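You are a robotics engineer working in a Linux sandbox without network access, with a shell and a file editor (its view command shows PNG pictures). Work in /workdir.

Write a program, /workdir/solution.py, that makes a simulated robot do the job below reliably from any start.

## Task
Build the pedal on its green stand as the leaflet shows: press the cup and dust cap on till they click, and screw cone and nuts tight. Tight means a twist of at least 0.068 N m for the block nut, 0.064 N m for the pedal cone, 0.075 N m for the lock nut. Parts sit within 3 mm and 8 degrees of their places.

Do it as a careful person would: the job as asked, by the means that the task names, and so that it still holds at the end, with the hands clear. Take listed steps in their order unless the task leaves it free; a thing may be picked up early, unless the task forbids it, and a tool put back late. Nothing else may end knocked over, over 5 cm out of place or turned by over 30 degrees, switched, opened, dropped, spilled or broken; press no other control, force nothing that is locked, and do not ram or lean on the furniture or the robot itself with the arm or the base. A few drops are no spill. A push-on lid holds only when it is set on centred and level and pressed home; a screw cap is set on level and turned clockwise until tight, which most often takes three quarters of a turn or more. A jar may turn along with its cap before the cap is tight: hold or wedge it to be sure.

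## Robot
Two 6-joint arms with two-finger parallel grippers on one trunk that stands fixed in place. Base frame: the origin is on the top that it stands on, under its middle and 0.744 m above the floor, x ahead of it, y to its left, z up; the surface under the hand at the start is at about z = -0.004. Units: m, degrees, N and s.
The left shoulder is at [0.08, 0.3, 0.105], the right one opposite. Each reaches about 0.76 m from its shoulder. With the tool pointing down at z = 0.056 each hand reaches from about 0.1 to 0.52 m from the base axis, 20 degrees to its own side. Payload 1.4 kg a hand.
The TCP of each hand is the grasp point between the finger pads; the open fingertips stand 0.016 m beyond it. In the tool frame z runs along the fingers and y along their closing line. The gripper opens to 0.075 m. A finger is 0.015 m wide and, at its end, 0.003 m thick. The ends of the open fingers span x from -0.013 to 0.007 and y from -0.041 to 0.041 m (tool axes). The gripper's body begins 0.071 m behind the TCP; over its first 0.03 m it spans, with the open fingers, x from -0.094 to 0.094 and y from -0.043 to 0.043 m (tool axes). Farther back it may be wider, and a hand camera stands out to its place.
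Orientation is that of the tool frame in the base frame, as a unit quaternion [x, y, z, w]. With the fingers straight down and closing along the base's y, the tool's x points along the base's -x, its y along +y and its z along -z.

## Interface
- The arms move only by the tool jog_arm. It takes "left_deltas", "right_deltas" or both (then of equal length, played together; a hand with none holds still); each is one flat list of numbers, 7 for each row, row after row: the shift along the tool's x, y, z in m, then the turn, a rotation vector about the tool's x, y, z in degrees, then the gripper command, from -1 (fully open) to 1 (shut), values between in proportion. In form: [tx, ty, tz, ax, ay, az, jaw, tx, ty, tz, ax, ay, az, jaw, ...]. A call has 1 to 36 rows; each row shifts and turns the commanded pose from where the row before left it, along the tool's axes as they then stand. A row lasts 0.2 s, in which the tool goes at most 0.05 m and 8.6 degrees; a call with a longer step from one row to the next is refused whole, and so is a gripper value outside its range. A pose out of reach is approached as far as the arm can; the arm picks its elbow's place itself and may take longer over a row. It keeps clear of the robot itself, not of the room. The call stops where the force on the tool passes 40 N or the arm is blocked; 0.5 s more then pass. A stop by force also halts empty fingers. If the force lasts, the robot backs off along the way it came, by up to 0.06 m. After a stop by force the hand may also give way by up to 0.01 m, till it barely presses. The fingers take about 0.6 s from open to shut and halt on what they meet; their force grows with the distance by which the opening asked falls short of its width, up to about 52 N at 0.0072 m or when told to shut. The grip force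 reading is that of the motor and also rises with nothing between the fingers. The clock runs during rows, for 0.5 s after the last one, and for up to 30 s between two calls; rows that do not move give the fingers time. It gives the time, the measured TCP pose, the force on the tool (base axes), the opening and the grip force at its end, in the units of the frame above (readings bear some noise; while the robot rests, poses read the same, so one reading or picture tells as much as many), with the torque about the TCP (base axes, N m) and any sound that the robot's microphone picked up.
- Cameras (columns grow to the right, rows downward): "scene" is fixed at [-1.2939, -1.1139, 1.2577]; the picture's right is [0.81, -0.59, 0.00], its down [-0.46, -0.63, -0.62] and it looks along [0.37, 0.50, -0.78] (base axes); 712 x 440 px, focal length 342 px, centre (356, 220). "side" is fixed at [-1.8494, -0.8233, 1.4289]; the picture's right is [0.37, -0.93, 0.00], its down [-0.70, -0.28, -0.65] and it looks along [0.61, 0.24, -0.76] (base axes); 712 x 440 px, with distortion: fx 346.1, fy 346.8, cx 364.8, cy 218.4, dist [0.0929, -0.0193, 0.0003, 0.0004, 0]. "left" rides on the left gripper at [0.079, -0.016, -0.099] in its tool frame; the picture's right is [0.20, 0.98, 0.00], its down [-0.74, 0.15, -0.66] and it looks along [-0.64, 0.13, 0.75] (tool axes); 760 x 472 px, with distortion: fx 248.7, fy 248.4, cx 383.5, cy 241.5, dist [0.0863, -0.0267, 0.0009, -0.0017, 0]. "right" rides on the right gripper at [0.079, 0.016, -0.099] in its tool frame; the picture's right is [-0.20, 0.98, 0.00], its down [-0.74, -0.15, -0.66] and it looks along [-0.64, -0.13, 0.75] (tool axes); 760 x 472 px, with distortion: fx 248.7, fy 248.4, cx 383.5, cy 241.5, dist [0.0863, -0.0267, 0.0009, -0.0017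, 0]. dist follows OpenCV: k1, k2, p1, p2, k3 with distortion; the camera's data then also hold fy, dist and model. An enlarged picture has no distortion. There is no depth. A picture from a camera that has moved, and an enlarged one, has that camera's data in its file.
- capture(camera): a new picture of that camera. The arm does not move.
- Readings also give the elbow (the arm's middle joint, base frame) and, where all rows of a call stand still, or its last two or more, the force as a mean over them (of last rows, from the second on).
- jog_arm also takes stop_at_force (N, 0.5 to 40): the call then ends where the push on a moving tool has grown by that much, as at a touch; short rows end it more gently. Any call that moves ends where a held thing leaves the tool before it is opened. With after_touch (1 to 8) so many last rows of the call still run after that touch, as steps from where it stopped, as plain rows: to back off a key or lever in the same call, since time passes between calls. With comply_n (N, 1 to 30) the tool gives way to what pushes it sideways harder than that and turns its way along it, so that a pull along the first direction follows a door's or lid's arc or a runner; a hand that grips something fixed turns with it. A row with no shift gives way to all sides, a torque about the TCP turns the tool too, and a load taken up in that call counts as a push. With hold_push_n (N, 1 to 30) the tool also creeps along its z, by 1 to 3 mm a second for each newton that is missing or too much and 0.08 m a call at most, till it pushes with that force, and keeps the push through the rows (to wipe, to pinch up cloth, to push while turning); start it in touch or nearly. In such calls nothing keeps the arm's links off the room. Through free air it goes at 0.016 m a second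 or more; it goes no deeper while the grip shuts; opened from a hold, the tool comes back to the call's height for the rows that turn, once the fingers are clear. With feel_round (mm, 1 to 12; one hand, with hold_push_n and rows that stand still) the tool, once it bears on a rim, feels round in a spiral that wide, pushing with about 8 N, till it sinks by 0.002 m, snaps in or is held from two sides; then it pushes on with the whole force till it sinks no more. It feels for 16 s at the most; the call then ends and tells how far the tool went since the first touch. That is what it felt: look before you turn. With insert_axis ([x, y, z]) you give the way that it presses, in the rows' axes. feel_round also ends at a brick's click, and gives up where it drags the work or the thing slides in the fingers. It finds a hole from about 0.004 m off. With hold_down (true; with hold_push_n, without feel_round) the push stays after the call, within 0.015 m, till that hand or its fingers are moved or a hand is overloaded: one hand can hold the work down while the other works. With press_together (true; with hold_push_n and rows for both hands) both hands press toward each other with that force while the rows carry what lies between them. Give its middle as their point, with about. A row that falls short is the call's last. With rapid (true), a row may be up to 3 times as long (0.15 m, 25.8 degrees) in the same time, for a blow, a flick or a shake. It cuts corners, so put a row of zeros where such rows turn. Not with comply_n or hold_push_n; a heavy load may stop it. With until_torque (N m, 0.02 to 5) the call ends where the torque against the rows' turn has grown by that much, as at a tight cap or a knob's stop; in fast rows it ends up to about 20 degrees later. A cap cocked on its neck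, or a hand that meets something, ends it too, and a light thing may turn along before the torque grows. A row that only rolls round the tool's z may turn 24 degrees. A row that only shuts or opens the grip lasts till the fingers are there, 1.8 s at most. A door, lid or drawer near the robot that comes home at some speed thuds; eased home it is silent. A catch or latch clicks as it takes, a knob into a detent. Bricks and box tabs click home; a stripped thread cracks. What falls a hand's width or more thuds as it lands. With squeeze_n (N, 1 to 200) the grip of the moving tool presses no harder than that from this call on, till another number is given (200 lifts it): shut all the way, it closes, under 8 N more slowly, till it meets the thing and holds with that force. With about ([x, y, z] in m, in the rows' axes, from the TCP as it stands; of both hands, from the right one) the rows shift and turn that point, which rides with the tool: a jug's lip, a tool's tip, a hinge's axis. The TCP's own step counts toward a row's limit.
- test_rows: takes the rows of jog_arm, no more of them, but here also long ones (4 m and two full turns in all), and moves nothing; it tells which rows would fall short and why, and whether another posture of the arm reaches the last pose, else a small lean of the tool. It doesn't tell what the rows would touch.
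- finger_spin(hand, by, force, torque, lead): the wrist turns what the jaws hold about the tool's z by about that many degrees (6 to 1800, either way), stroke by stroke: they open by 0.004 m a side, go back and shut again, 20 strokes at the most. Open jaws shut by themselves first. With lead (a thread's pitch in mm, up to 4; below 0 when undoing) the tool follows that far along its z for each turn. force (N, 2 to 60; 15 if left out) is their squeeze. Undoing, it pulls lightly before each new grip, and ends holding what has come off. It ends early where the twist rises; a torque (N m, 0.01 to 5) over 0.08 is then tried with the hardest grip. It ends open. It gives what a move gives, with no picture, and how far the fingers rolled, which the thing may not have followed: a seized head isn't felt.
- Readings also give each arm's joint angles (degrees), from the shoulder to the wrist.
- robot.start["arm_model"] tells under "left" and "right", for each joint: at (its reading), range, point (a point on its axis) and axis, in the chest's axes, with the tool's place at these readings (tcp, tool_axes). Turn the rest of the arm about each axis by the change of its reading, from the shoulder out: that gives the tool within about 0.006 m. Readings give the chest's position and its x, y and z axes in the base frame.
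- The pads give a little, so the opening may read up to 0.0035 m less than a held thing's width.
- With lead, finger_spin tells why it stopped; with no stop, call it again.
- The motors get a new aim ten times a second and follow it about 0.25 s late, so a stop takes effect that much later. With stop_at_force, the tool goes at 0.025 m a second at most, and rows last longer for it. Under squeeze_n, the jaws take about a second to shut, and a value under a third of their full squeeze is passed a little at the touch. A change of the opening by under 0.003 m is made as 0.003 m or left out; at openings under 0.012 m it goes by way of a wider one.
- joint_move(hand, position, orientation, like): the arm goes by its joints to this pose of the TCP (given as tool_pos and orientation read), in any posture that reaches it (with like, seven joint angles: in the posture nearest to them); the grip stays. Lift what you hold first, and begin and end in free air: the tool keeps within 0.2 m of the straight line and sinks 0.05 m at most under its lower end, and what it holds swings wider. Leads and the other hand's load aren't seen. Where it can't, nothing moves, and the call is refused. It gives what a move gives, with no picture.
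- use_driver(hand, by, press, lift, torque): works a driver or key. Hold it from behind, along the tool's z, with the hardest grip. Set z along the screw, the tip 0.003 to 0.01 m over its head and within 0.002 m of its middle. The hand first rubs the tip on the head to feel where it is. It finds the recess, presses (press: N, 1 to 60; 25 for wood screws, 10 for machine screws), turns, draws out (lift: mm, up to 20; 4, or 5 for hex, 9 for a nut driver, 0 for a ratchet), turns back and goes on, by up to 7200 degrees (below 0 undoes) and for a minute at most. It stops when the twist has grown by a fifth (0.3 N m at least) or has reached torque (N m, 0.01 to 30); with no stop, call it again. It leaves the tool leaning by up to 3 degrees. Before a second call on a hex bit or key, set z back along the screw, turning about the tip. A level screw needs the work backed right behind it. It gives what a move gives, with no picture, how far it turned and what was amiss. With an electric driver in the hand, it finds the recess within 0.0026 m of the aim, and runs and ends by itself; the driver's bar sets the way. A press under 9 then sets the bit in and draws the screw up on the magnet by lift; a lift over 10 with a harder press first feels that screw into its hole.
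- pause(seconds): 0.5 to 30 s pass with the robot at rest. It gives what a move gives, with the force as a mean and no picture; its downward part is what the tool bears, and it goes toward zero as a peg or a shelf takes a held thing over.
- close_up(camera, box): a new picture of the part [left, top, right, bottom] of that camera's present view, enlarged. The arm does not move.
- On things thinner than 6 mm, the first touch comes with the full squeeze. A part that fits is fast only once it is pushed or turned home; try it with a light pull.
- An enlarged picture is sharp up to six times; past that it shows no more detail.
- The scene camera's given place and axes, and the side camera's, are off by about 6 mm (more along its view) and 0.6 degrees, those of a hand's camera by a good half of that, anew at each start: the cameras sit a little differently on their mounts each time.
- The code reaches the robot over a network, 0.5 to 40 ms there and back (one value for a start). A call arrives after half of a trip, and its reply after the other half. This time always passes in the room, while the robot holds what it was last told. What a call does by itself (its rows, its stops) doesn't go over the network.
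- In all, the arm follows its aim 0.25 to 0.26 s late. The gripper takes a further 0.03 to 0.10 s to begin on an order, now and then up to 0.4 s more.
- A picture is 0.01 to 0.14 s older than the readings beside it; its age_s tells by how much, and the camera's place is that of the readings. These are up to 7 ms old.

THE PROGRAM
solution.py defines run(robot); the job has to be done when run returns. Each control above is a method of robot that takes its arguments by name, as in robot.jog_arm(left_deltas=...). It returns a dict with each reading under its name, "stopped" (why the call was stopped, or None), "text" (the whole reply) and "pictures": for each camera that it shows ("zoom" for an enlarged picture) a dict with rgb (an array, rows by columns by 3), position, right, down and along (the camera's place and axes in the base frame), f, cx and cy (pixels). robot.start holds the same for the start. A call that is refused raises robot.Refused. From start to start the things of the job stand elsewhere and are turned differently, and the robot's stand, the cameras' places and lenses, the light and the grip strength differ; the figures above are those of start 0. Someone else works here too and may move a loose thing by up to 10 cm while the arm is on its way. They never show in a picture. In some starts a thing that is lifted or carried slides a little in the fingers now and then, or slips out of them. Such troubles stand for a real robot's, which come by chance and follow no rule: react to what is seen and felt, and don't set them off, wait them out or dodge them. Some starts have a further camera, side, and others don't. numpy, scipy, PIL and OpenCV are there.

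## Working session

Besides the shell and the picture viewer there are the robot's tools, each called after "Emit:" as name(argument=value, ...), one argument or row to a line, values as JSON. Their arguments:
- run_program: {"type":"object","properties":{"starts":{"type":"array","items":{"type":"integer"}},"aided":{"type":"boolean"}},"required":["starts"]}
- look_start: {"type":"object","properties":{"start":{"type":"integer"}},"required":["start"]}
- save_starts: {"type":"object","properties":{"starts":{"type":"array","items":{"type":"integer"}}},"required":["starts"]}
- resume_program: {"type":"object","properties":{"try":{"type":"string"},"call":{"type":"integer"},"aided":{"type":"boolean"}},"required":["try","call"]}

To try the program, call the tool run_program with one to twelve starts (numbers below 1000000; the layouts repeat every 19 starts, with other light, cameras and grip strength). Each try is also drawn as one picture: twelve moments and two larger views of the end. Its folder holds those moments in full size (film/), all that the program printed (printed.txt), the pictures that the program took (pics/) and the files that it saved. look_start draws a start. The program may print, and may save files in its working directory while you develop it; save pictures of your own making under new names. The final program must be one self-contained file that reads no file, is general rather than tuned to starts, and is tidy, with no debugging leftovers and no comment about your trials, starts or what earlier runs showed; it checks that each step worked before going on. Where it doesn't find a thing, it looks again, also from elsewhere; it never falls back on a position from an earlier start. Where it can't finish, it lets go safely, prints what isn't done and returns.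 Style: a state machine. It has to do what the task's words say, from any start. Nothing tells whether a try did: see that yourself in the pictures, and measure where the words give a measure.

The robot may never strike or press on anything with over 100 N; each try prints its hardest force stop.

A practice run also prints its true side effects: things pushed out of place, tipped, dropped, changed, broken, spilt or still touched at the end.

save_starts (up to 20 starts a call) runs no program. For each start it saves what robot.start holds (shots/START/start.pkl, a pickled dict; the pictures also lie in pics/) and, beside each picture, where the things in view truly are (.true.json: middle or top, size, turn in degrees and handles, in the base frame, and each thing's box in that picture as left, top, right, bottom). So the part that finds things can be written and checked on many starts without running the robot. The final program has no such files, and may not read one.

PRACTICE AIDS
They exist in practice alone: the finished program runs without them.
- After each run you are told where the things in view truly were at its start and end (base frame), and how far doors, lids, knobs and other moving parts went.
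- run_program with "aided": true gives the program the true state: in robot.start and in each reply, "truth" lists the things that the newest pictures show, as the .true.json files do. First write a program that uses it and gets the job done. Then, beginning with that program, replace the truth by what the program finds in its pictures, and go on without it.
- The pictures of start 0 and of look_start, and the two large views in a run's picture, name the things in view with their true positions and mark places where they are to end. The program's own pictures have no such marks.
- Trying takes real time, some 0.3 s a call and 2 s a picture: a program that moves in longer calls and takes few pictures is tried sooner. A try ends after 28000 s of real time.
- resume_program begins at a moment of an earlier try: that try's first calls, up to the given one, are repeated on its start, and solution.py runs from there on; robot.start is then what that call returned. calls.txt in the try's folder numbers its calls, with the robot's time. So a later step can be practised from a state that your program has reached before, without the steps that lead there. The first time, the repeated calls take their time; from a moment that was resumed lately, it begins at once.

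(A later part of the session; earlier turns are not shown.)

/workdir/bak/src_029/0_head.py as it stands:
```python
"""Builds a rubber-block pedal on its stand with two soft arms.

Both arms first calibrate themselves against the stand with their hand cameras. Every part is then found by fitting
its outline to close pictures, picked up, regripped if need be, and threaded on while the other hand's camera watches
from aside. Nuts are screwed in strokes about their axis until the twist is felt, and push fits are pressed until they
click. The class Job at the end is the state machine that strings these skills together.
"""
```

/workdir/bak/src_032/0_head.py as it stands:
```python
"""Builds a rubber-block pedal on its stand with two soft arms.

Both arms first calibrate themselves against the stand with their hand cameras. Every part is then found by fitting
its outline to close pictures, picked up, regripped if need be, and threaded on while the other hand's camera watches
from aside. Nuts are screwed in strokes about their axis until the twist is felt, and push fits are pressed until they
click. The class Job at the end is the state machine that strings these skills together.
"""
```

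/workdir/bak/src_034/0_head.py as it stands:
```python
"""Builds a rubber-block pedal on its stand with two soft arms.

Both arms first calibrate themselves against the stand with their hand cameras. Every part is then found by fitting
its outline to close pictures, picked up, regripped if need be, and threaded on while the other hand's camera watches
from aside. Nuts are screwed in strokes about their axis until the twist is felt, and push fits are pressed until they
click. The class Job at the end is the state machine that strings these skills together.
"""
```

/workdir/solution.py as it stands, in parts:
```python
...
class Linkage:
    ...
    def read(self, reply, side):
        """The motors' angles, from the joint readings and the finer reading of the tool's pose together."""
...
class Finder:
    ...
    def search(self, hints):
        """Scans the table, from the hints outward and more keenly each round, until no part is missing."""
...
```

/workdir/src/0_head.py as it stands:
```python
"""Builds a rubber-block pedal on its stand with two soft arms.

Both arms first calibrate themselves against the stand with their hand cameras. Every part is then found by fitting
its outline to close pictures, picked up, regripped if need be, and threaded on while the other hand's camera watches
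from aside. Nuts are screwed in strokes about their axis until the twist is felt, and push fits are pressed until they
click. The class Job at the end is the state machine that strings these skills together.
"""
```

```bash
cd /workdir; sed -n 2370,2834p solution.py
```

```text
            arm.glide(shifted(hand, 1.5 * MM * EZ))
            self.look_at(arm, part)
        raise Setback(f"the fingers are not on the {part.kind.name}")

    def spans(self, descent):
        """Whether the shut fingers stand as wide as the nut is, across its flats or its corners."""
        return 0.8 < descent.arm.width / descent.grip.width < 1.16

    def stroke(self, descent, part, azimuths, squeeze, enough):
        """Grips the nut and turns it through the azimuths until the twist is enough. Gives the twist at each stop."""
        arm, lift, twists = descent.arm, self.seize(descent, part, azimuths[0], squeeze), []
        for start, end in itertools.pairwise(azimuths):
            self.swing(descent, part, start, end, lift - 0.5 * MM, free=False)
            twists.append(self.twist(arm, enough))
            if twists[-1] > enough or not self.spans(descent):
                break
        arm.let_go(descent.opening)
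        return twists

    def screw(self, part):
        """Runs a nut down, and tightens it until the twist has twice exceeded the idle one by more than is asked."""
        descent, span = self.planner.turning(part)
        if descent is None:
            raise Impasse(f"no arm can turn the {part.kind.name}")
        arm, step, high, low = descent.arm, part.step, descent.yaw + span / 2, descent.yaw - span / 2
        self.come_down(descent, part, span / 2)
        for start, end in itertools.pairwise((descent.yaw, low, high)):
            self.swing(descent, part, start, end, 3 * MM)
            self.look_at(arm, part)
            self.gauge.teach(arm)
        idle, heights, proofs, stalls = [self.IDLE_TWIST] * 3, [np.inf] * 2, 0, 0
        while proofs < 2 and stalls * span < 1200 * DEG:
            heights.append(self.height_of(arm, part, 0.4 * MM))
            stalled = min(heights[:-2]) - heights[-1] < 0.7 * self.PITCH * span / (2 * np.pi)
            near, start = stalled or proofs or heights[-1] < (step.seat + 0.8) * MM, high
            square = high - 25 * DEG + wrap(heading(part.frame[:3, 0]) - high + 55 * DEG, 60 * DEG)
            if near and low + 20 * DEG < square < high - 8 * DEG:
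                start = square
                self.swing(descent, part, high, start, 1 * MM)
                self.look_at(arm, part)
            azimuths = np.linspace(start, low, round((start - low) / (20 * DEG)) + 1 if near or len(idle) < 8 else 2)
            enough = np.median(idle) + step.torque + self.SPARE_TWIST
            squeeze = np.interp(stalls * span / DEG, (400, 900), (0.34, 0.52)) / descent.grip.width if near else 12
            twists = self.stroke(descent, part, azimuths, squeeze, enough)
            proofs, stalls, idle = proofs + (twists[-1] > enough), stalls + stalled, idle + ([] if near else twists)
            part.frame = shifted(part.frame, -EZ * self.PITCH * span / (2 * np.pi) * (not near))
            self.swing(descent, part, azimuths[len(twists)], high if proofs < 2 else descent.yaw, 1 * MM)
        arm.back_out()
        if proofs < 2 or heights[-1] > (step.seat + 2) * MM:
            raise Setback(f"the {part.kind.name} does not get tight on its seat")

    def press(self, part):
        """Pushes a part straight down, harder and harder, until it clicks."""
        descent = self.planner.pressing(part)
        if descent is None:
            raise Impasse(f"no arm can press the {part.kind.name}")
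        arm = descent.arm
        self.come_down(descent, part)
        for attempt, rise in enumerate(np.array([2, 0, 1, 2]) * MM):
            hand = descent.grip.hand(part.step.frame(part.frame[2, 3] + rise, descent.yaw))
            arm.settle(hand, apply(hand, PAD), AT_PART, 0.7 * MM)
            self.gauge.measure(part, [arm])
            if attempt:
                arm.set_opening(0, squeeze_n=30)
                if abs(arm.width - descent.grip.width + 1.5 * MM) < 2 * MM:
                    break
                arm.let_go(descent.opening)
        else:
            raise Setback(f"the fingers are not on the {part.kind.name}")
        angles, (hand, jacobian) = arm.angles, arm.real.jacobian(arm.angles)
        tip = apply(hand, TIP_CORNERS[1])
        give = -(lever(tip - hand[:3, 3]) @ jacobian)[2] / arm.STIFFNESS
        self.cell.hush()
        for force in range(4, 53, 4):
            stopped = arm.command([angles + give * (force - k) for k in (2, 0, 0)])
            moved = apply(arm.real.forward(arm.angles), TIP_CORNERS[1]) - tip
            if stopped or self.cell.heard(*CLICKS) or norm(moved[:2]) > 7 * MM or moved[2] < -(12 + 0.4 * force) * MM:
                break
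        arm.command(np.linspace(arm.aim, angles, 5)[1:])
        arm.let_go(descent.opening)
        arm.back_out()
        if not self.cell.heard(*CLICKS) and self.height_of(arm, part, 2 * MM) > (part.step.seat + 0.7) * MM:
            raise Setback(f"the {part.kind.name} has not gone home")


# ---------------------------------------------------------------- looking for parts

def silhouette(view, shape, frame):
    mask = np.zeros(view.size[::-1], np.uint8)
    cv2.fillConvexPoly(mask, cv2.convexHull(np.round(view.project(apply(frame, shape.corners))).astype(np.int32)), 1)
    return mask


@dataclass
class Verdict:
    """What a thing may be, and how it then lies."""
    sureness: float
    kind: Kind
    frame: np.ndarray


def likeliest(verdicts):
    """The verdicts that come close to the surest one, which is put first."""
    verdicts = sorted(verdicts, key=lambda verdict: -verdict.sureness)
    return [verdict for verdict in verdicts if verdict.sureness > verdicts[0].sureness - 0.22]


class Finder:
    """Looks for parts: on their pegs, and wherever something shows that is not the wood of board and table."""
    AREA = np.array([0.48, 0.32])
    SPOTS = np.array(list(itertools.product(np.arange(-0.44, 0.45, 0.04), np.arange(-0.28, 0.29, 0.04), [0.01])))
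    RANGE = 0.34
    GROUND = (BOARD, TABLE, PEG)

    def __init__(self, cell):
        self.cell = cell
        self.woods = {arm: {} for arm in cell.arms}

    def missing(self, kind=None):
        return [part for part in self.cell.parts if part.frame is None and kind in (None, part.kind)]

    def taken(self, verdict):
        """Whether a part that is already known lies in the place of this one."""
        middle = apply(verdict.frame, verdict.kind.shape.middle[None])
        return any(part.shape.box_gap(apply(inverse(part.place), middle))[0] < 2 * MM
                   for part in self.cell.parts if part.frame is not None)

    def refit(self, view, kind, frames):
        reach = 10 * MM * view.focal[0] / norm(frames[0][:3, 3] - view.eye)
        return best_fit(view, [(kind.shape, HERE)], frames, reach, lambda frame: resting_doubt(kind, frame, 4 * MM))

    def accept(self, rivals):
        """Takes note of a thing, after more looks at it from low down if the verdicts on it are close."""
        for _ in range(3):
            skew = 0.12 * level(self.cell.random.uniform(0, 2 * np.pi)) - 0.06 * EZ
            arm = len(rivals) > 1 and self.visit(rivals[0].frame[:3, 3] * (1, 1, 0), skew)
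            if arm:
                view = self.cell.look(arm, apply(rivals[0].frame, rivals[0].kind.shape.corners), self.GROUND, border=20)
                rivals = likeliest(Verdict(each.sureness + self.refit(view, each.kind, [each.frame]).merit, each.kind, each.frame)
                                   for each in rivals)
        for part in self.missing(rivals[0].kind)[:1]:
            part.frame, part.doubt = rivals[0].frame, resting_doubt(part.kind, rivals[0].frame, 4 * MM)

    def patches(self, arm, view, oddness):
        """The patches of a picture that are unlike the wood, each with whether most of it shows."""
        grid = np.stack(np.meshgrid(*(np.arange(1.5, size, 4) for size in view.size)), axis=-1)
        ground = on_level(view, grid.reshape(-1, 2), 1 * MM)
        free = (np.abs(ground[:, :2]) < self.AREA).all(axis=1) & ~hidden(ground, view.eye, view.blockers, 3.5 * MM)
        tone, inward = cv2.GaussianBlur(view.tone, (0, 0), 0.8), self.cell.inward(ground)
        for name, zone in (("board", inward > 10 * MM), ("table", inward < -20 * MM)):
            samples = view.sample(tone, grid).reshape(-1, 3)[zone & free]
            if len(samples) > 600:
                mean, covariance = np.median(samples, axis=0), np.diag([0.12, 0.04, 0.02]) ** 2
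                for _ in range(3):
                    misfit = (np.linalg.solve(covariance, (samples - mean).T).T * (samples - mean)).sum(axis=1)
                    usual = samples[misfit <= max(10, np.percentile(misfit, 20))]
                    mean, covariance = usual.mean(axis=0), np.cov(usual.T) + np.diag([0.08, 0.02, 0.01]) ** 2
                self.woods[arm][name] = mean, np.linalg.cholesky(np.linalg.inv(covariance))
        mask = free = cv2.resize(free.reshape(grid.shape[:2]).astype(np.uint8), view.size, interpolation=cv2.INTER_NEAREST)
        for mean, whitening in self.woods[arm].values():
            mask = mask & (np.linalg.norm((tone - mean) @ whitening, axis=2) > oddness)
        for operation, size in ((cv2.MORPH_CLOSE, 7), (cv2.MORPH_OPEN, 7)):
            mask = cv2.morphologyEx(mask, operation, cv2.getStructuringElement(cv2.MORPH_ELLIPSE, (size, size)))
        count, labels = cv2.connectedComponents(mask)
        inner = cv2.erode(free, np.ones((5, 5), np.uint8), borderValue=0)
        return [(labels == k, inner[labels == k].mean() > 0.72) for k in range(1, count)]

    def laid(self, view, pixel, kind, tilt):
        """The frames of a part that shows at the pixel and lies at that tilt on the board or on the table."""
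        attitudes, frames = kind.attitudes(tilt, 12 * DEG), []
        for floor, least, most in ((0, -10 * MM, np.inf), (TABLE_LEVEL, -np.inf, 0)):
            spot = on_level(view, pixel, floor + apply(attitudes[0], kind.shape.middle)[2])[0]
            if least < self.cell.inward(spot) < most or floor and not frames:
                frames += [shifted(attitude, (*spot[:2], floor)) for attitude in attitudes]
        return frames

    def fit_resting(self, view, spot, kind, tilt):
        """The best fit of a part at that tilt that covers the spot in the picture."""
        bodies, pixel, scale = [(kind.shape, HERE)], view.project(spot)[0], view.focal[0] / norm(spot - view.eye)
        if kind in (BARREL, BLOCK):  # of a long thing, only one end may stand out
            places = [place for frame in self.laid(view, pixel, kind, tilt)
                      for place in view.slide(placed(bodies, frame), kind.shape.radius * scale, 4)]
            pixel = pixel + max(places, key=lambda place: place[0], default=(0, 0))[1]
        return best_fit(view, bodies, self.laid(view, pixel, kind, tilt), 10 * MM * scale,
                        lambda frame: resting_doubt(kind, frame, 10 * MM))

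    def oddity(self, arm, kind, frame, tones):
        """How much speaks against a thing with these tones being a part of that kind which lies at frame."""
        dark = np.percentile(tones[:, 0], 75) < max(mean[0] for mean, _ in self.woods[arm].values()) - 0.45
        warmth, greenness = np.median(tones[:, 1:], axis=0)
        pegs = [self.cell.peg(step) for step in STEPS if step.kind is kind and step.pegged]
        astray = pegs and all(norm(peg[:3, 3] - frame[:3, 3]) > 15 * MM + kind.height for peg in pegs) \
            and all(part.last_seen is None for part in self.missing(kind))
        return (0.3 * (kind is not CONE and dark != (kind is BLOCK)) + 0.6 * (greenness > max(0.12, warmth / 2))
                + 0.3 * bool(astray) + 0.1 * (not self.missing(kind)) + 0.06 * (abs(frame[2, 2]) < 0.9))

    def identify(self, arm, wide, patch, view, spot):
        """The likeliest verdicts on a patch of the wide picture, by the enlarged view of it."""
        verdicts, size = [], np.sqrt(patch.sum() / np.pi) * apply(inverse(wide.frame), spot)[2] / wide.focal[0]
        for kind in dict.fromkeys(part.kind for part in self.cell.parts if not part.step):
            for tilt in kind.rests if size < 2 * kind.shape.radius else ():
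                fit = self.fit_resting(view, spot, kind, tilt)
                cover, core = silhouette(wide, kind.shape, fit.frame), silhouette(view, kind.shape, fit.frame)
                tones = view.tone[cv2.erode(core, np.ones((7, 7), np.uint8)) > 0]
                if fit.merit > 0.33 and cover.any() and len(tones):
                    explained = cv2.dilate(cover, np.ones((7, 7), np.uint8))[patch].mean()
                    filled = 0.6 if kind is BARREL else patch[cover > 0].mean()
                    sure = fit.merit + 0.6 * explained + 0.3 * filled - self.oddity(arm, kind, fit.frame, tones)
                    verdicts.append(Verdict(sure, kind, fit.frame))
        return likeliest(verdicts)

    def on_pegs(self, arm, wide):
        """The likeliest verdicts on each missing part that shows on its peg."""
        for step in STEPS:
            kind, frame = step.kind, self.cell.peg(step)
            corners = apply(frame, kind.shape.corners)
            if self.missing(kind) and step.pegged and norm(frame[:3, 3] - wide.eye) < self.RANGE \
                    and wide.sees(corners + MM * EZ, 10).mean() > 0.85:
                view = self.cell.look(arm, corners, self.GROUND, border=16)
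                fits = [self.refit(view, kind, [frame @ way_up @ spin for spin in kind.spins(10 * DEG)])
                        for way_up in (HERE, turned_over(kind))[:2 - kind.reversible]]
                rivals = likeliest(Verdict(fit.merit, kind, fit.frame) for fit in fits)
                if rivals[0].sureness > 0.42:
                    wide.blockers.append((kind.shape, rivals[0].frame))
                    yield rivals

    def scan(self, arm, oddness, certainty):
        """Examines all that is near the camera. Tells which spots it has seen, and where else something may be."""
        wide = self.cell.look(arm, without=self.GROUND)
        leads, things = [], list(self.on_pegs(arm, wide))
        for patch, whole in self.patches(arm, wide, oddness):
            ground = on_level(wide, np.argwhere(patch)[:, ::-1], 8 * MM)
            spot, known = ground.mean(axis=0), [(rivals[0].kind.shape, rivals[0].frame) for rivals in things]
            if norm(np.ptp(ground, axis=0)) > 0.22 or hidden(spot[None], wide.eye, known, 3 * MM).any():
                continue
            if not whole or norm(spot - wide.eye) > self.RANGE + 0.04:
                leads += [spot] * bool(whole)
                continue
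            view = self.cell.look(arm, ground, self.GROUND, border=45)
            rivals = self.identify(arm, wide, patch, view, spot)
            if rivals and rivals[0].sureness > certainty:
                things.append(rivals)
        seen = np.linalg.norm(self.SPOTS - wide.eye, axis=1) < self.RANGE
        for offset in np.array([(28, 0, 0), (-28, 0, 0), (0, 28, 0), (0, -28, 0), (0, 0, 50)]) * MM:
            seen &= arm.camera().sees(self.SPOTS + offset)
        for rivals in things:
            if any(self.missing(verdict.kind) for verdict in rivals) and not self.taken(rivals[0]):
                self.accept(rivals)
        return seen & wide.sees(self.SPOTS), leads

    def visit(self, spot, skew):
        """Brings a camera above the spot, and toward skew from it. Gives the arm, or None if none can see the spot."""
        for arm in sorted(self.cell.arms, key=lambda arm: abs(norm(arm.foot - spot) - 0.3)):
            def cost(offsets, postures):
                return 9 * np.linalg.norm(offsets - skew - 0.21 * EZ, axis=1) + 0.2 * np.linalg.norm(postures - arm.angles, axis=1)

            goals = self.cell.viewpoints(arm, spot + np.array([(-20, -20, 0), (20, 20, 0), (0, 0, 30)]) * MM, cost,
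                                         [(STAND, HERE), *self.cell.furniture])
            goals = [goal for goal in itertools.islice(goals, 3) if norm(arm.camera(arm.real.forward(goal)).eye - spot) < self.RANGE]
            if goals:
                self.cell.park(arm.twin)
                arm.set_opening(arm.WIDEST)
                if self.cell.go_to_any(arm, goals):
                    return arm
        return None

    def search(self, hints):
        """Scans the table, from the hints outward and more keenly each round, until no part is missing."""
        for oddness, certainty in ((4.3, 1.3), (3.6, 1.25), (3.0, 1.19)):
            unseen, leads = np.ones(len(self.SPOTS), bool), list(hints)
            if oddness < 4 and (self.missing(CUP) or self.missing(CAP)):  # the one may have been taken for the other
                for part in self.cell.parts:
                    if part.kind in (CUP, CAP) and part.frame is not None and not part.step:
                        part.lose()
            while self.missing() and unseen.any():
                remoteness = np.linalg.norm(self.SPOTS[:, None, :2] - np.array(leads)[:, :2], axis=2).min(axis=1)
                index = np.argmin(np.where(unseen, remoteness + 0.2 * np.linalg.norm(self.SPOTS * (1, 2, 0), axis=1), np.inf))
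                arm = self.visit(self.SPOTS[index], 0.07 * level(self.cell.random.uniform(0, 2 * np.pi)))
                unseen &= np.linalg.norm(self.SPOTS - self.SPOTS[index], axis=1) > 0.045
                if arm:
                    seen, found = self.scan(arm, oddness, certainty)
                    unseen, leads = unseen & ~seen, leads + found


# ---------------------------------------------------------------- the state machine

class State(enum.Enum):
    SET_UP = enum.auto()
    DECIDE = enum.auto()
    FIND = enum.auto()
    PICK = enum.auto()
    PUT_ON = enum.auto()
    REGRIP = enum.auto()
    CHECK = enum.auto()
    FIX = enum.auto()
    NEXT_STEP = enum.auto()
    RECOVER = enum.auto()
    FINISH = enum.auto()
    DONE = enum.auto()


class Job:
    """Works through the leaflet. Each state is the method of its name, which gives the next state or raises a Setback."""
    PATIENCE = 14  # setbacks in one step
    MOST_GRIPS = 9  # of one part

    def __init__(self, robot):
        self.troubles = Setback, robot.Refused, ValueError
        self.cell = Cell(robot)
        self.planner, gauge = Planner(self.cell), Gauge(self.cell)
        self.handler, self.fixer = Handler(self.cell, gauge), Fixer(self.cell, gauge, self.planner)
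        self.finder = Finder(self.cell)
        self.steps = list(STEPS)
        self.part = None
        self.calibrated = False
        self.grips = self.reseatings = 0

    def run(self):
        state = State.SET_UP
        while state is not State.DONE:
            try:
                state = getattr(self, state.name.lower())()
            except self.troubles as trouble:
                print(f"{state.name}: {trouble}")
                self.cell.setbacks += 1
                self.planner.daring |= isinstance(trouble, Impasse)
                state = State.RECOVER if self.cell.setbacks < self.PATIENCE else State.FINISH

    @property
    def step(self):
        return self.steps[0]

    def set_up(self):
        self.cell.raise_arms()
        self.cell.find_board()
        for arm in self.cell.arms:
            self.cell.calibrate(arm)
            self.cell.park(arm)
        self.calibrated, self.cell.setbacks = True, 0
        return State.DECIDE

    def candidates(self):
        return [part for part in self.cell.parts
                if part.kind is self.step.kind and part.step in (None, self.step) and part.frame is not None]

    def decide(self):
        self.part = next((part for part in self.candidates() if part.holder or part.step), None)
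        if self.part:
            return State.PUT_ON if self.part.holder else State.CHECK
        return State.FIND if self.finder.missing(self.step.kind) else State.PICK

    def find(self):
        for part in self.finder.missing():
            if part.kind is self.step.kind and part.last_seen is not None \
                    and norm(part.last_seen[:2] - self.step.frame()[:2, 3]) < 12 * MM:
                part.build_in(self.step, min(part.last_seen[2], self.step.mouths[0] * MM), 0)
                if self.handler.locate_built(part):
                    return State.DECIDE
                part.lose()
        self.finder.search([self.cell.peg(step)[:3, 3] if part.last_seen is None else part.last_seen
                            for step, part in zip(STEPS, self.cell.parts) if part.frame is None])
        if self.finder.missing(self.step.kind):
            self.cell.setbacks += 2
            raise Setback(f"the {self.step.kind.name} is nowhere to be seen")
        return State.PICK

    def pick(self):
        parts = [self.part] if self.part else self.candidates()
        for part in parts:
            self.cell.ground(part)
        self.part, descent = self.planner.fetching(parts, self.planner.building(parts[0], self.step))
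        if descent is None:
            for part in parts:
                if not part.step:
                    part.lose()
            raise Impasse(f"no arm can take the {self.step.kind.name}")
        self.grips += 1
        self.handler.pick(self.part, descent)
        return State.PUT_ON

    def put_on(self):
        descent = self.planner.delivering(self.part, self.step)
        if descent is None:
            return State.REGRIP if self.grips < self.MOST_GRIPS else State.FINISH
        self.cell.hush()
        self.handler.put_on(self.part, self.step, descent)
        return State.CHECK

    def regrip(self):
        part, arm, held = self.part, self.part.holder, grip_of(self.part)
        building = self.planner.building(part, self.step)
        meeting = self.planner.handing(arm, part, held, building) if self.cell.setbacks % 4 < 3 else None
        descent = None if meeting else self.planner.setting_down(arm, part, held, building) or self.planner.setting_down(arm, part, held)
        if not (meeting or descent):  # the other hand may hold it anyhow, to hand it back in a better grip
            anyhow = [(arm.twin, grip) for grip in grips(part.kind.bands, Planner.LEANS + Planner.ODD_LEANS)]
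            meeting, descent = self.planner.handing(arm, part, held, anyhow), self.planner.putting_away(part)
        if not (meeting or descent):
            raise Impasse(f"the {part.kind.name} cannot be regripped")
        self.grips += 1
        if meeting:
            self.handler.hand_over(part, *meeting)
            return State.PUT_ON
        self.handler.set_down(part, descent)
        self.planner.daring = False
        return State.PICK

    def check(self):
        part = self.part
        if self.handler.locate_built(part):
            if not self.handler.sits_well(part) and self.reseatings < 2:
                self.reseatings += 1
                return State.PICK
        elif part.kind is not CAGE or self.cell.heard("thud"):  # the cup may well hide the cage
            part.lose()
            raise Setback(f"the {part.kind.name} is not on the pedal")
        return State.FIX if self.step.fixing else State.NEXT_STEP

    def fix(self):
        getattr(self.fixer, self.step.fixing)(self.part)
        self.cell.follow_stand()
        return State.NEXT_STEP

    def next_step(self):
        step = self.steps.pop(0)
        self.part.frame = step.frame(yaw=0 if step.kind is PLATE else heading(self.part.frame[:3, 0]))
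        self.cell.setbacks = self.grips = self.reseatings = 0
        self.planner.daring = False
        print(f"The {step.kind.name} is in place.")
        return State.DECIDE if self.steps else State.FINISH

    def free(self, arm):
        """Takes stock of what an arm holds, opens it if that is nothing, and backs it out of any tight place."""
        arm.rest()
        if arm.part and not arm.holds(arm.part.band.width * MM):
            arm.part.lose()
        if not arm.part and arm.opening < arm.width + 2 * MM:
            arm.let_go(min(arm.width + 8 * MM, arm.WIDEST))
        arm.back_out()

    def recover(self):
        if not self.calibrated:
            return State.SET_UP
        for arm in sorted(self.cell.arms, key=lambda arm: arm.part is not None):
            self.free(arm)
        if self.cell.setbacks % 3 == 2:
            self.cell.follow_stand()
        return State.DECIDE

    def put_away(self, arm):
        descent = arm.part and self.planner.putting_away(arm.part)
        if descent:
            self.handler.set_down(arm.part, descent)

    def finish(self):
        for action, arm in itertools.product((self.free, self.put_away, self.free, self.cell.park), self.cell.arms):
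            try:
                action(arm)
            except self.troubles as trouble:
                print(f"FINISH: {trouble}")
        print("Not done: " + ", ".join(step.kind.name for step in self.steps) if self.steps else "The pedal is built.")
        return State.DONE


def run(robot):
    Job(robot).run()
```

```bash
cd /workdir; cat dev/build.py; cat dev/ed.py; for f in src/*.py; do awk -v f=$(basename $f .py) '{ if (length($0) > 120 && $0 !~ /# DEV/) print f":"NR": "length($0) }' $f; done | tr '\n' ' '; python3 -c "import black" ; python3 -c "import autopep8"; python3 -c "import pycodestyle"
```

```text
import glob,re,sys
out=''
for f in sorted(glob.glob('/workdir/src/[0-9a-z]*.py')):
    s=re.sub(r'^from [a-z]_\w+ import \*\n','',open(f).read(),flags=re.M).strip('\n')
    out+=s+('\n' if f.endswith('0_head.py') else '\n\n\n')
args=[]
for n in sys.argv[1:]:
    if n.endswith('.pkl'):
        import base64,zlib; args+=['CK=%r'%base64.b64encode(zlib.compress(open(n,'rb').read())),'CKCALL='+re.findall(r'ck(\d+)',n)[0]]
    else: args.append(n)
if not args: out=re.sub(r'^.*# DEV\n','',out,flags=re.M)
for n in args: out+=(open(f'/workdir/dev/{n}.py').read() if '=' not in n else n+'\n')+'\n'
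open('/workdir/solution.py','w').write(out.rstrip('\n')+'\n')
compile(out,'solution.py','exec')
def sub(f,a,b,n=1):
    f='/workdir/'+(f if '/' in f else 'src/'+f+'.py'); s=open(f).read(); assert a in s,(f,a); open(f,'w').write(s.replace(a,b) if n==0 else s.replace(a,b,n))
def cut(f,a,b,new):
    """replace from the start of a up to (not including) b; b=None: to the end"""
    f='/workdir/'+(f if '/' in f else 'src/'+f+'.py'); s=open(f).read(); i=s.index(a); j=len(s) if b is None else s.index(b,i+1); open(f,'w').write(s[:i]+new+s[j:])
c_kit:12: 125 c_kit:47: 123 c_kit:58: 124 c_kit:78: 126 c_kit:150: 122 c_kit:160: 121 c_kit:173: 129 c_kit:178: 121 c_kit:181: 121 d_view:82: 126 d_view:128: 121 f_arm:113: 123 f_arm:266: 123 g_find:31: 127 h_cell:7: 122 h_cell:94: 124 h_cell:97: 123 h_cell:103: 126 h_cell:201: 126 h_cell:211: 132 h_cell:252: 124 h_cell:261: 121 h_cell:264: 122 i_gauge:84: 127 i_gauge:120: 125 i_gauge:123: 124 i_gauge:124: 137 i_gauge:125: 125 i_gauge:143: 134 j_plan:143: 122 j_plan:181: 121 j_plan:196: 128 j_plan:205: 121 j_plan:225: 137 j_plan:249: 121 j_plan:265: 125 j_plan:266: 127 j_plan:295: 122 j_plan:321: 125 j_plan:330: 124 j_plan:332: 126 j_plan:335: 124 k_skill:122: 125 k_skill:132: 123 k_skill:143: 132 k_skill:158: 128 k_skill:214: 125 k_skill:224: 126 k_skill:271: 127 k_skill:276: 133 l_fix:47: 129 m_search:57: 130 m_search:79: 123 m_search:179: 131 m_search:183: 133 m_search:201: 126 n_job:22: 122 n_job:115: 137 Traceback (most recent call last):
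  File "<string>", line 1, in <module>
    import black
ModuleNotFoundError: No module named 'black'
Traceback (most recent call last):
  File "<string>", line 1, in <module>
    import autopep8
ModuleNotFoundError: No module named 'autopep8'
Traceback (most recent call last):
  File "<string>", line 1, in <module>
    import pycodestyle
ModuleNotFoundError: No module named 'pycodestyle'
```

```bash
cd /workdir; cp solution.py /tmp/before.py; cat > dev/wrap.py <<'E'
import glob,re,sys
LIM=120
for f in sorted(glob.glob('/workdir/src/*.py')):
    lines=open(f).read().split('\n'); out=[]; stack=[]; doc=False
    for ln in lines:
        cands=[]; q=None; i=0; st=list(stack)
        if ln.count('"""')==1: doc=not doc; out.append(ln); continue
        if doc or ln.strip().startswith('"""'):
            out.append(ln)
            if len(ln)>LIM: print('MANUAL',f[13:],ln)
            continue
        while i<len(ln):
            c=ln[i]
            if q:
                if c==q: q=None
            elif c in '"\'': q=c
            elif c=='#': break
            elif c in '([{': st.append(i+1)
            elif c in ')]}': st.pop()
            elif c==' ' and st and ln[:i].strip():
                rest=ln[i+1:]
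                if rest.startswith('for '): cands.append((i,list(st),0))
                elif ln[i-1]==',' and not re.search(r'for [\w, ()]*,$',ln[:i]) and not re.search(r'lambda [\w, ]*,$',ln[:i]): cands.append((i,list(st),0.3))
                elif re.match(r'(if|and|or) ',rest): cands.append((i,list(st),0.2))
                elif re.match(r'[+-] ',rest): cands.append((i,list(st),0.7))
            i+=1
        stack=st
        if len(ln)>LIM and '# DEV' not in ln:
            ok=[(len(s)+p-i/400,i,s) for i,s,p in cands if i<=LIM and s[-1]+len(ln)-i-1<=LIM]
            if ok:
                _,i,s=min(ok); new=[ln[:i],' '*s[-1]+ln[i+1:]]
                if len(s)==1 and s[-1]<62 and not stack:
                    out+=new; print('\n'.join(new)); continue
            print('MANUAL',f[13:],ln)
        out.append(ln)
    if 'w' in sys.argv: open(f,'w').write('\n'.join(out))
E
python3 dev/wrap.py w
```

```text
    sections = [(16, -4.3, 6.5, 3.0), (-11.3, -29.1, 7.2, 7.6), (-21, -37.9, 7.4, 11.5), (-56, -72, 8, 28),
                (-71, -88, 8, 8)]
MANUAL c_kit.py     shape = Shape(10).solid([(x, y, z) for x in (-210, 210) for y, z in ((front, low), (97, 0), (97, high), (back, high))])
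MANUAL c_kit.py     [(x, y + 0.75 * along, z + 0.65 * along - 12) for x, y, z in itertools.product((-5, 5), repeat=3) for along in (0, 80)])
    shape = Shape(1).prism([(turn @ (11.13, y, 0))[:2] for turn in quarters for y in (-8.4, 8.4)], 0, 80,
                           upright_edges=False)
        return [pose(axes=rotation(EZ * 2 * np.pi * (k - count // 2) / max(count * self.folds, 1)))
                for k in range(count)]
MANUAL c_kit.py         return [shifted(frame, -np.r_[apply(frame, self.shape.middle)[:2], apply(frame, self.shape.corners)[:, 2].min()])
MANUAL c_kit.py              [Band(18.4, (0, 180), -under, 2.5 + under, x, cost) for under, cost in ((5, 0), (-0.2, 3)) for x in (-21, 21)], 0.7,
           0, False, (0, 180, 42, 108), [Band(22.2, ALL_ROUND, 10, None), Band(26, ALL_ROUND, None, 13, cost=0.5)],
           0.58)
MANUAL c_kit.py CONE = Kind("cone", Shape(0.6).prism(hexagon(14), 2.6, 9.4).lathe([(5.5, 0), (8.55, 2.6)]).ring(4.23, 9.4).ring(4.23, 0),
        su, sv = (sum(self.sample(slope, grid + k * aside) for k in (-1, 0, 1)) / 3
                  for slope in (self.slope_u, self.slope_v))
        return [(float(total[rows[i], columns[i]]), cell * np.array([columns[i] - span, rows[i] - span]))
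                for i in order]
MANUAL f_arm.py         return np.array([difference(inverse(a) @ b, HERE) for a, b in itertools.pairwise(frames)]) / np.repeat([1, DEG], 3)
        return self.robot.close_up(camera=self.side,
                                   box=[int(v) for v in (*corner, *(corner + size))])["pictures"]["zoom"]
    loosened = fit_edges([view], bodies, best.frame, doubt(best.expected), best.expected,
                         (7 * cell, 4 * cell, 2 * cell, 4, 2))
MANUAL h_cell.py     """Both arms and all that they must keep clear of. Poses are in the board's frame, whose origin is under the stand."""
MANUAL h_cell.py         """Ways through joint space from where the arm is to goal: the shorter ones first, or after a setback the higher."""
            return [angles, lifted,
                    lifted + share * np.r_[0, (arm.HIGH - lifted)[1:]] + self.random.normal(0, scatter, 6)]
            out, back = (rising(end, self.random.uniform(0, 8), self.random.random(), 10 * DEG)
                         for end in (arm.angles, goal))
        guesses = [turned(HERE, unit(STAND.middle - view.eye) * roll, STAND.middle)
                   for roll in np.linspace(-reach, reach, 5)]
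            return 8 * np.abs(np.linalg.norm(offsets, axis=1)
                              - 0.25) + known + 0.35 * np.linalg.norm(postures - arm.angles, axis=1)
                    arm.learn(arm.angles, inverse(fit.frame) @ view.frame,
                              lever(-view.eye).T @ fit.info @ lever(-view.eye))
MANUAL h_cell.py         """Puts an arm up, and swings it aside if the other arm needs the room, now or in one of its postures to come."""
        goals = [arm.PARKED,
                 *(goal for goal in goals if clearance(arm.bodies(goal), self.furniture, 50 * MM) >= 50 * MM)]
        return hands + [(part.shape, part.place)
                        for part in self.cell.parts if part.frame is not None and part not in without]
MANUAL i_gauge.py         """A clearly better fit than the poor one, for a held part that has slid or a hand that is off; else the poor one."""
MANUAL i_gauge.py         blind = part.holder if arm is not part.holder and part.kind in (BARREL, BLOCK) else None  # the part hides the stand
        self.covariance = kept + block_diag(*(4 * self.SLACK * (each is blind) for each in self.cell.arms),
                                            slip(part, 1 if firm else 3))
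        pivoted = [turned(part.place, hand[:3, 1] * turn * DEG, apply(hand, PAD))
                   for turn in ([0] if firm else self.PIVOTS)]
MANUAL i_gauge.py         view = arm.look(corners, border=arm.lens["f"] * (4 * MM + 3 * np.sqrt(doubt)) / norm(corners.mean(axis=0) - arm.camera().eye))
MANUAL j_plan.py             crowding = None if higher is None else self.crowding(arm, higher, shifted(hand, rise * way), opening, without)
MANUAL j_plan.py         return all(descent.arm.reach(turned(hand, hand[:3, 1] * turn * DEG, apply(hand, PAD)), descent.above) is not None
        return self.easiest(arm, [(grip, step.frame(step.rest * MM, 2 * np.pi * k / folds)) for k in range(folds)],
                            work_out, 2)
MANUAL j_plan.py         """The (arm, grip) pairs with which a part can be built in, with the cost of that in the grip; the best first."""
            tight = tightness((theirs[:2], mine[:2] + mine[4:6], 2, 8), (theirs[2:], mine[2:6], 12, 40),
                              (theirs[:2], mine[2:4], 12, 30))
MANUAL j_plan.py                 descent = self.descent(taker, grip, offer @ held.frame, grip.width + 18 * MM, (40 * MM, 60 * MM), [part],
        spots = apply(self.cell.board,
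                      np.array(list(itertools.product(range(-230, 231, 10), range(-80, 81, 10), [0]))) * MM)
        room = np.min([shape.box_gap(apply(inverse(frame), spots)) for shape, frame in self.cell.small_things([part])],
                      axis=0)
MANUAL j_plan.py             bands, leans, skews = [*bands, *parts[0].kind.last_resorts], range(-178, 181, 2), (0, -7, 7, -15, 15, -30, 30)
MANUAL j_plan.py             found.append(self.easiest(arm, options, lambda grip, place: self.fixing(arm, part, grip, heading(place[:3, 0]))))
MANUAL j_plan.py                 angles, crowding = arm.reach(grip.hand(shifted(step.held_at(part.frame[2, 3], azimuth), 3 * MM * EZ))), None
                    crowding = self.crowding(arm, angles, grip.hand(step.held_at(0, azimuth)), around(grip),
                                             self.stack(step))
                shown = not STAND.hides(apply(step.frame(), np.array([(0, 3.5, 10.5), (0, -3.5, 10.5)]) * MM), eye,
                                        0).any()
MANUAL k_skill.py         """Brings the other arm clear of a part held at the places, to see the first from aside, but from no shunned spot."""
MANUAL k_skill.py                     + 2 * (offsets[:, 2] / distance - 0.35) ** 2 + 0.05 * np.linalg.norm(postures - watcher.angles, axis=1)
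MANUAL k_skill.py         postures = (angles for angles in self.cell.viewpoints(watcher, points, cost, self.cell.furniture + worker[2:7], also=worker)
        return hand if part.kind.keyed else turned(hand, EZ * wrap(heading(planned[:, 1]) - heading(hand[:3, 1])),
                                                   place[:3, 3])
            self.post_watcher(arm, [step.frame((step.mouths[-1] + 3) * MM, descent.yaw), descent.place, part.place],
                              shunned)
            if not (self.thread_on(descent, mouth, gaps)
                    or any(self.thread_on(descent, mouth, gaps[-1:]) for _ in range(2))):
        heights = np.arange(part.step.rest * MM, part.frame[2, 3] + 2 * MM,
                            3 * MM) if part.frame[2, 3] > part.step.rest * MM \
        return any(self.find_on_pedal(part, tried, [self.look_down(part)])
                   for tried in (heights[:1], heights[:1], heights, heights))
MANUAL l_fix.py             path.append(arm.reach(shifted(descent.grip.hand(part.step.held_at(part.frame[2, 3], azimuth)), lift * EZ), path[-1]))
MANUAL m_search.py                 rivals = likeliest(Verdict(each.sureness + self.refit(view, each.kind, [each.frame]).merit, each.kind, each.frame)
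        mask = free = cv2.resize(free.reshape(grid.shape[:2]).astype(np.uint8), view.size,
                                 interpolation=cv2.INTER_NEAREST)
                return 9 * np.linalg.norm(offsets - skew - 0.21 * EZ,
                                          axis=1) + 0.2 * np.linalg.norm(postures - arm.angles, axis=1)
            goals = [goal for goal in itertools.islice(goals, 3)
                     if norm(arm.camera(arm.real.forward(goal)).eye - spot) < self.RANGE]
MANUAL m_search.py                 index = np.argmin(np.where(unseen, remoteness + 0.2 * np.linalg.norm(self.SPOTS * (1, 2, 0), axis=1), np.inf))
MANUAL n_job.py     """Works through the leaflet. Each state is the method of its name, which gives the next state or raises a Setback."""
MANUAL n_job.py         descent = None if meeting else self.planner.setting_down(arm, part, held, building) or self.planner.setting_down(arm, part, held)
```

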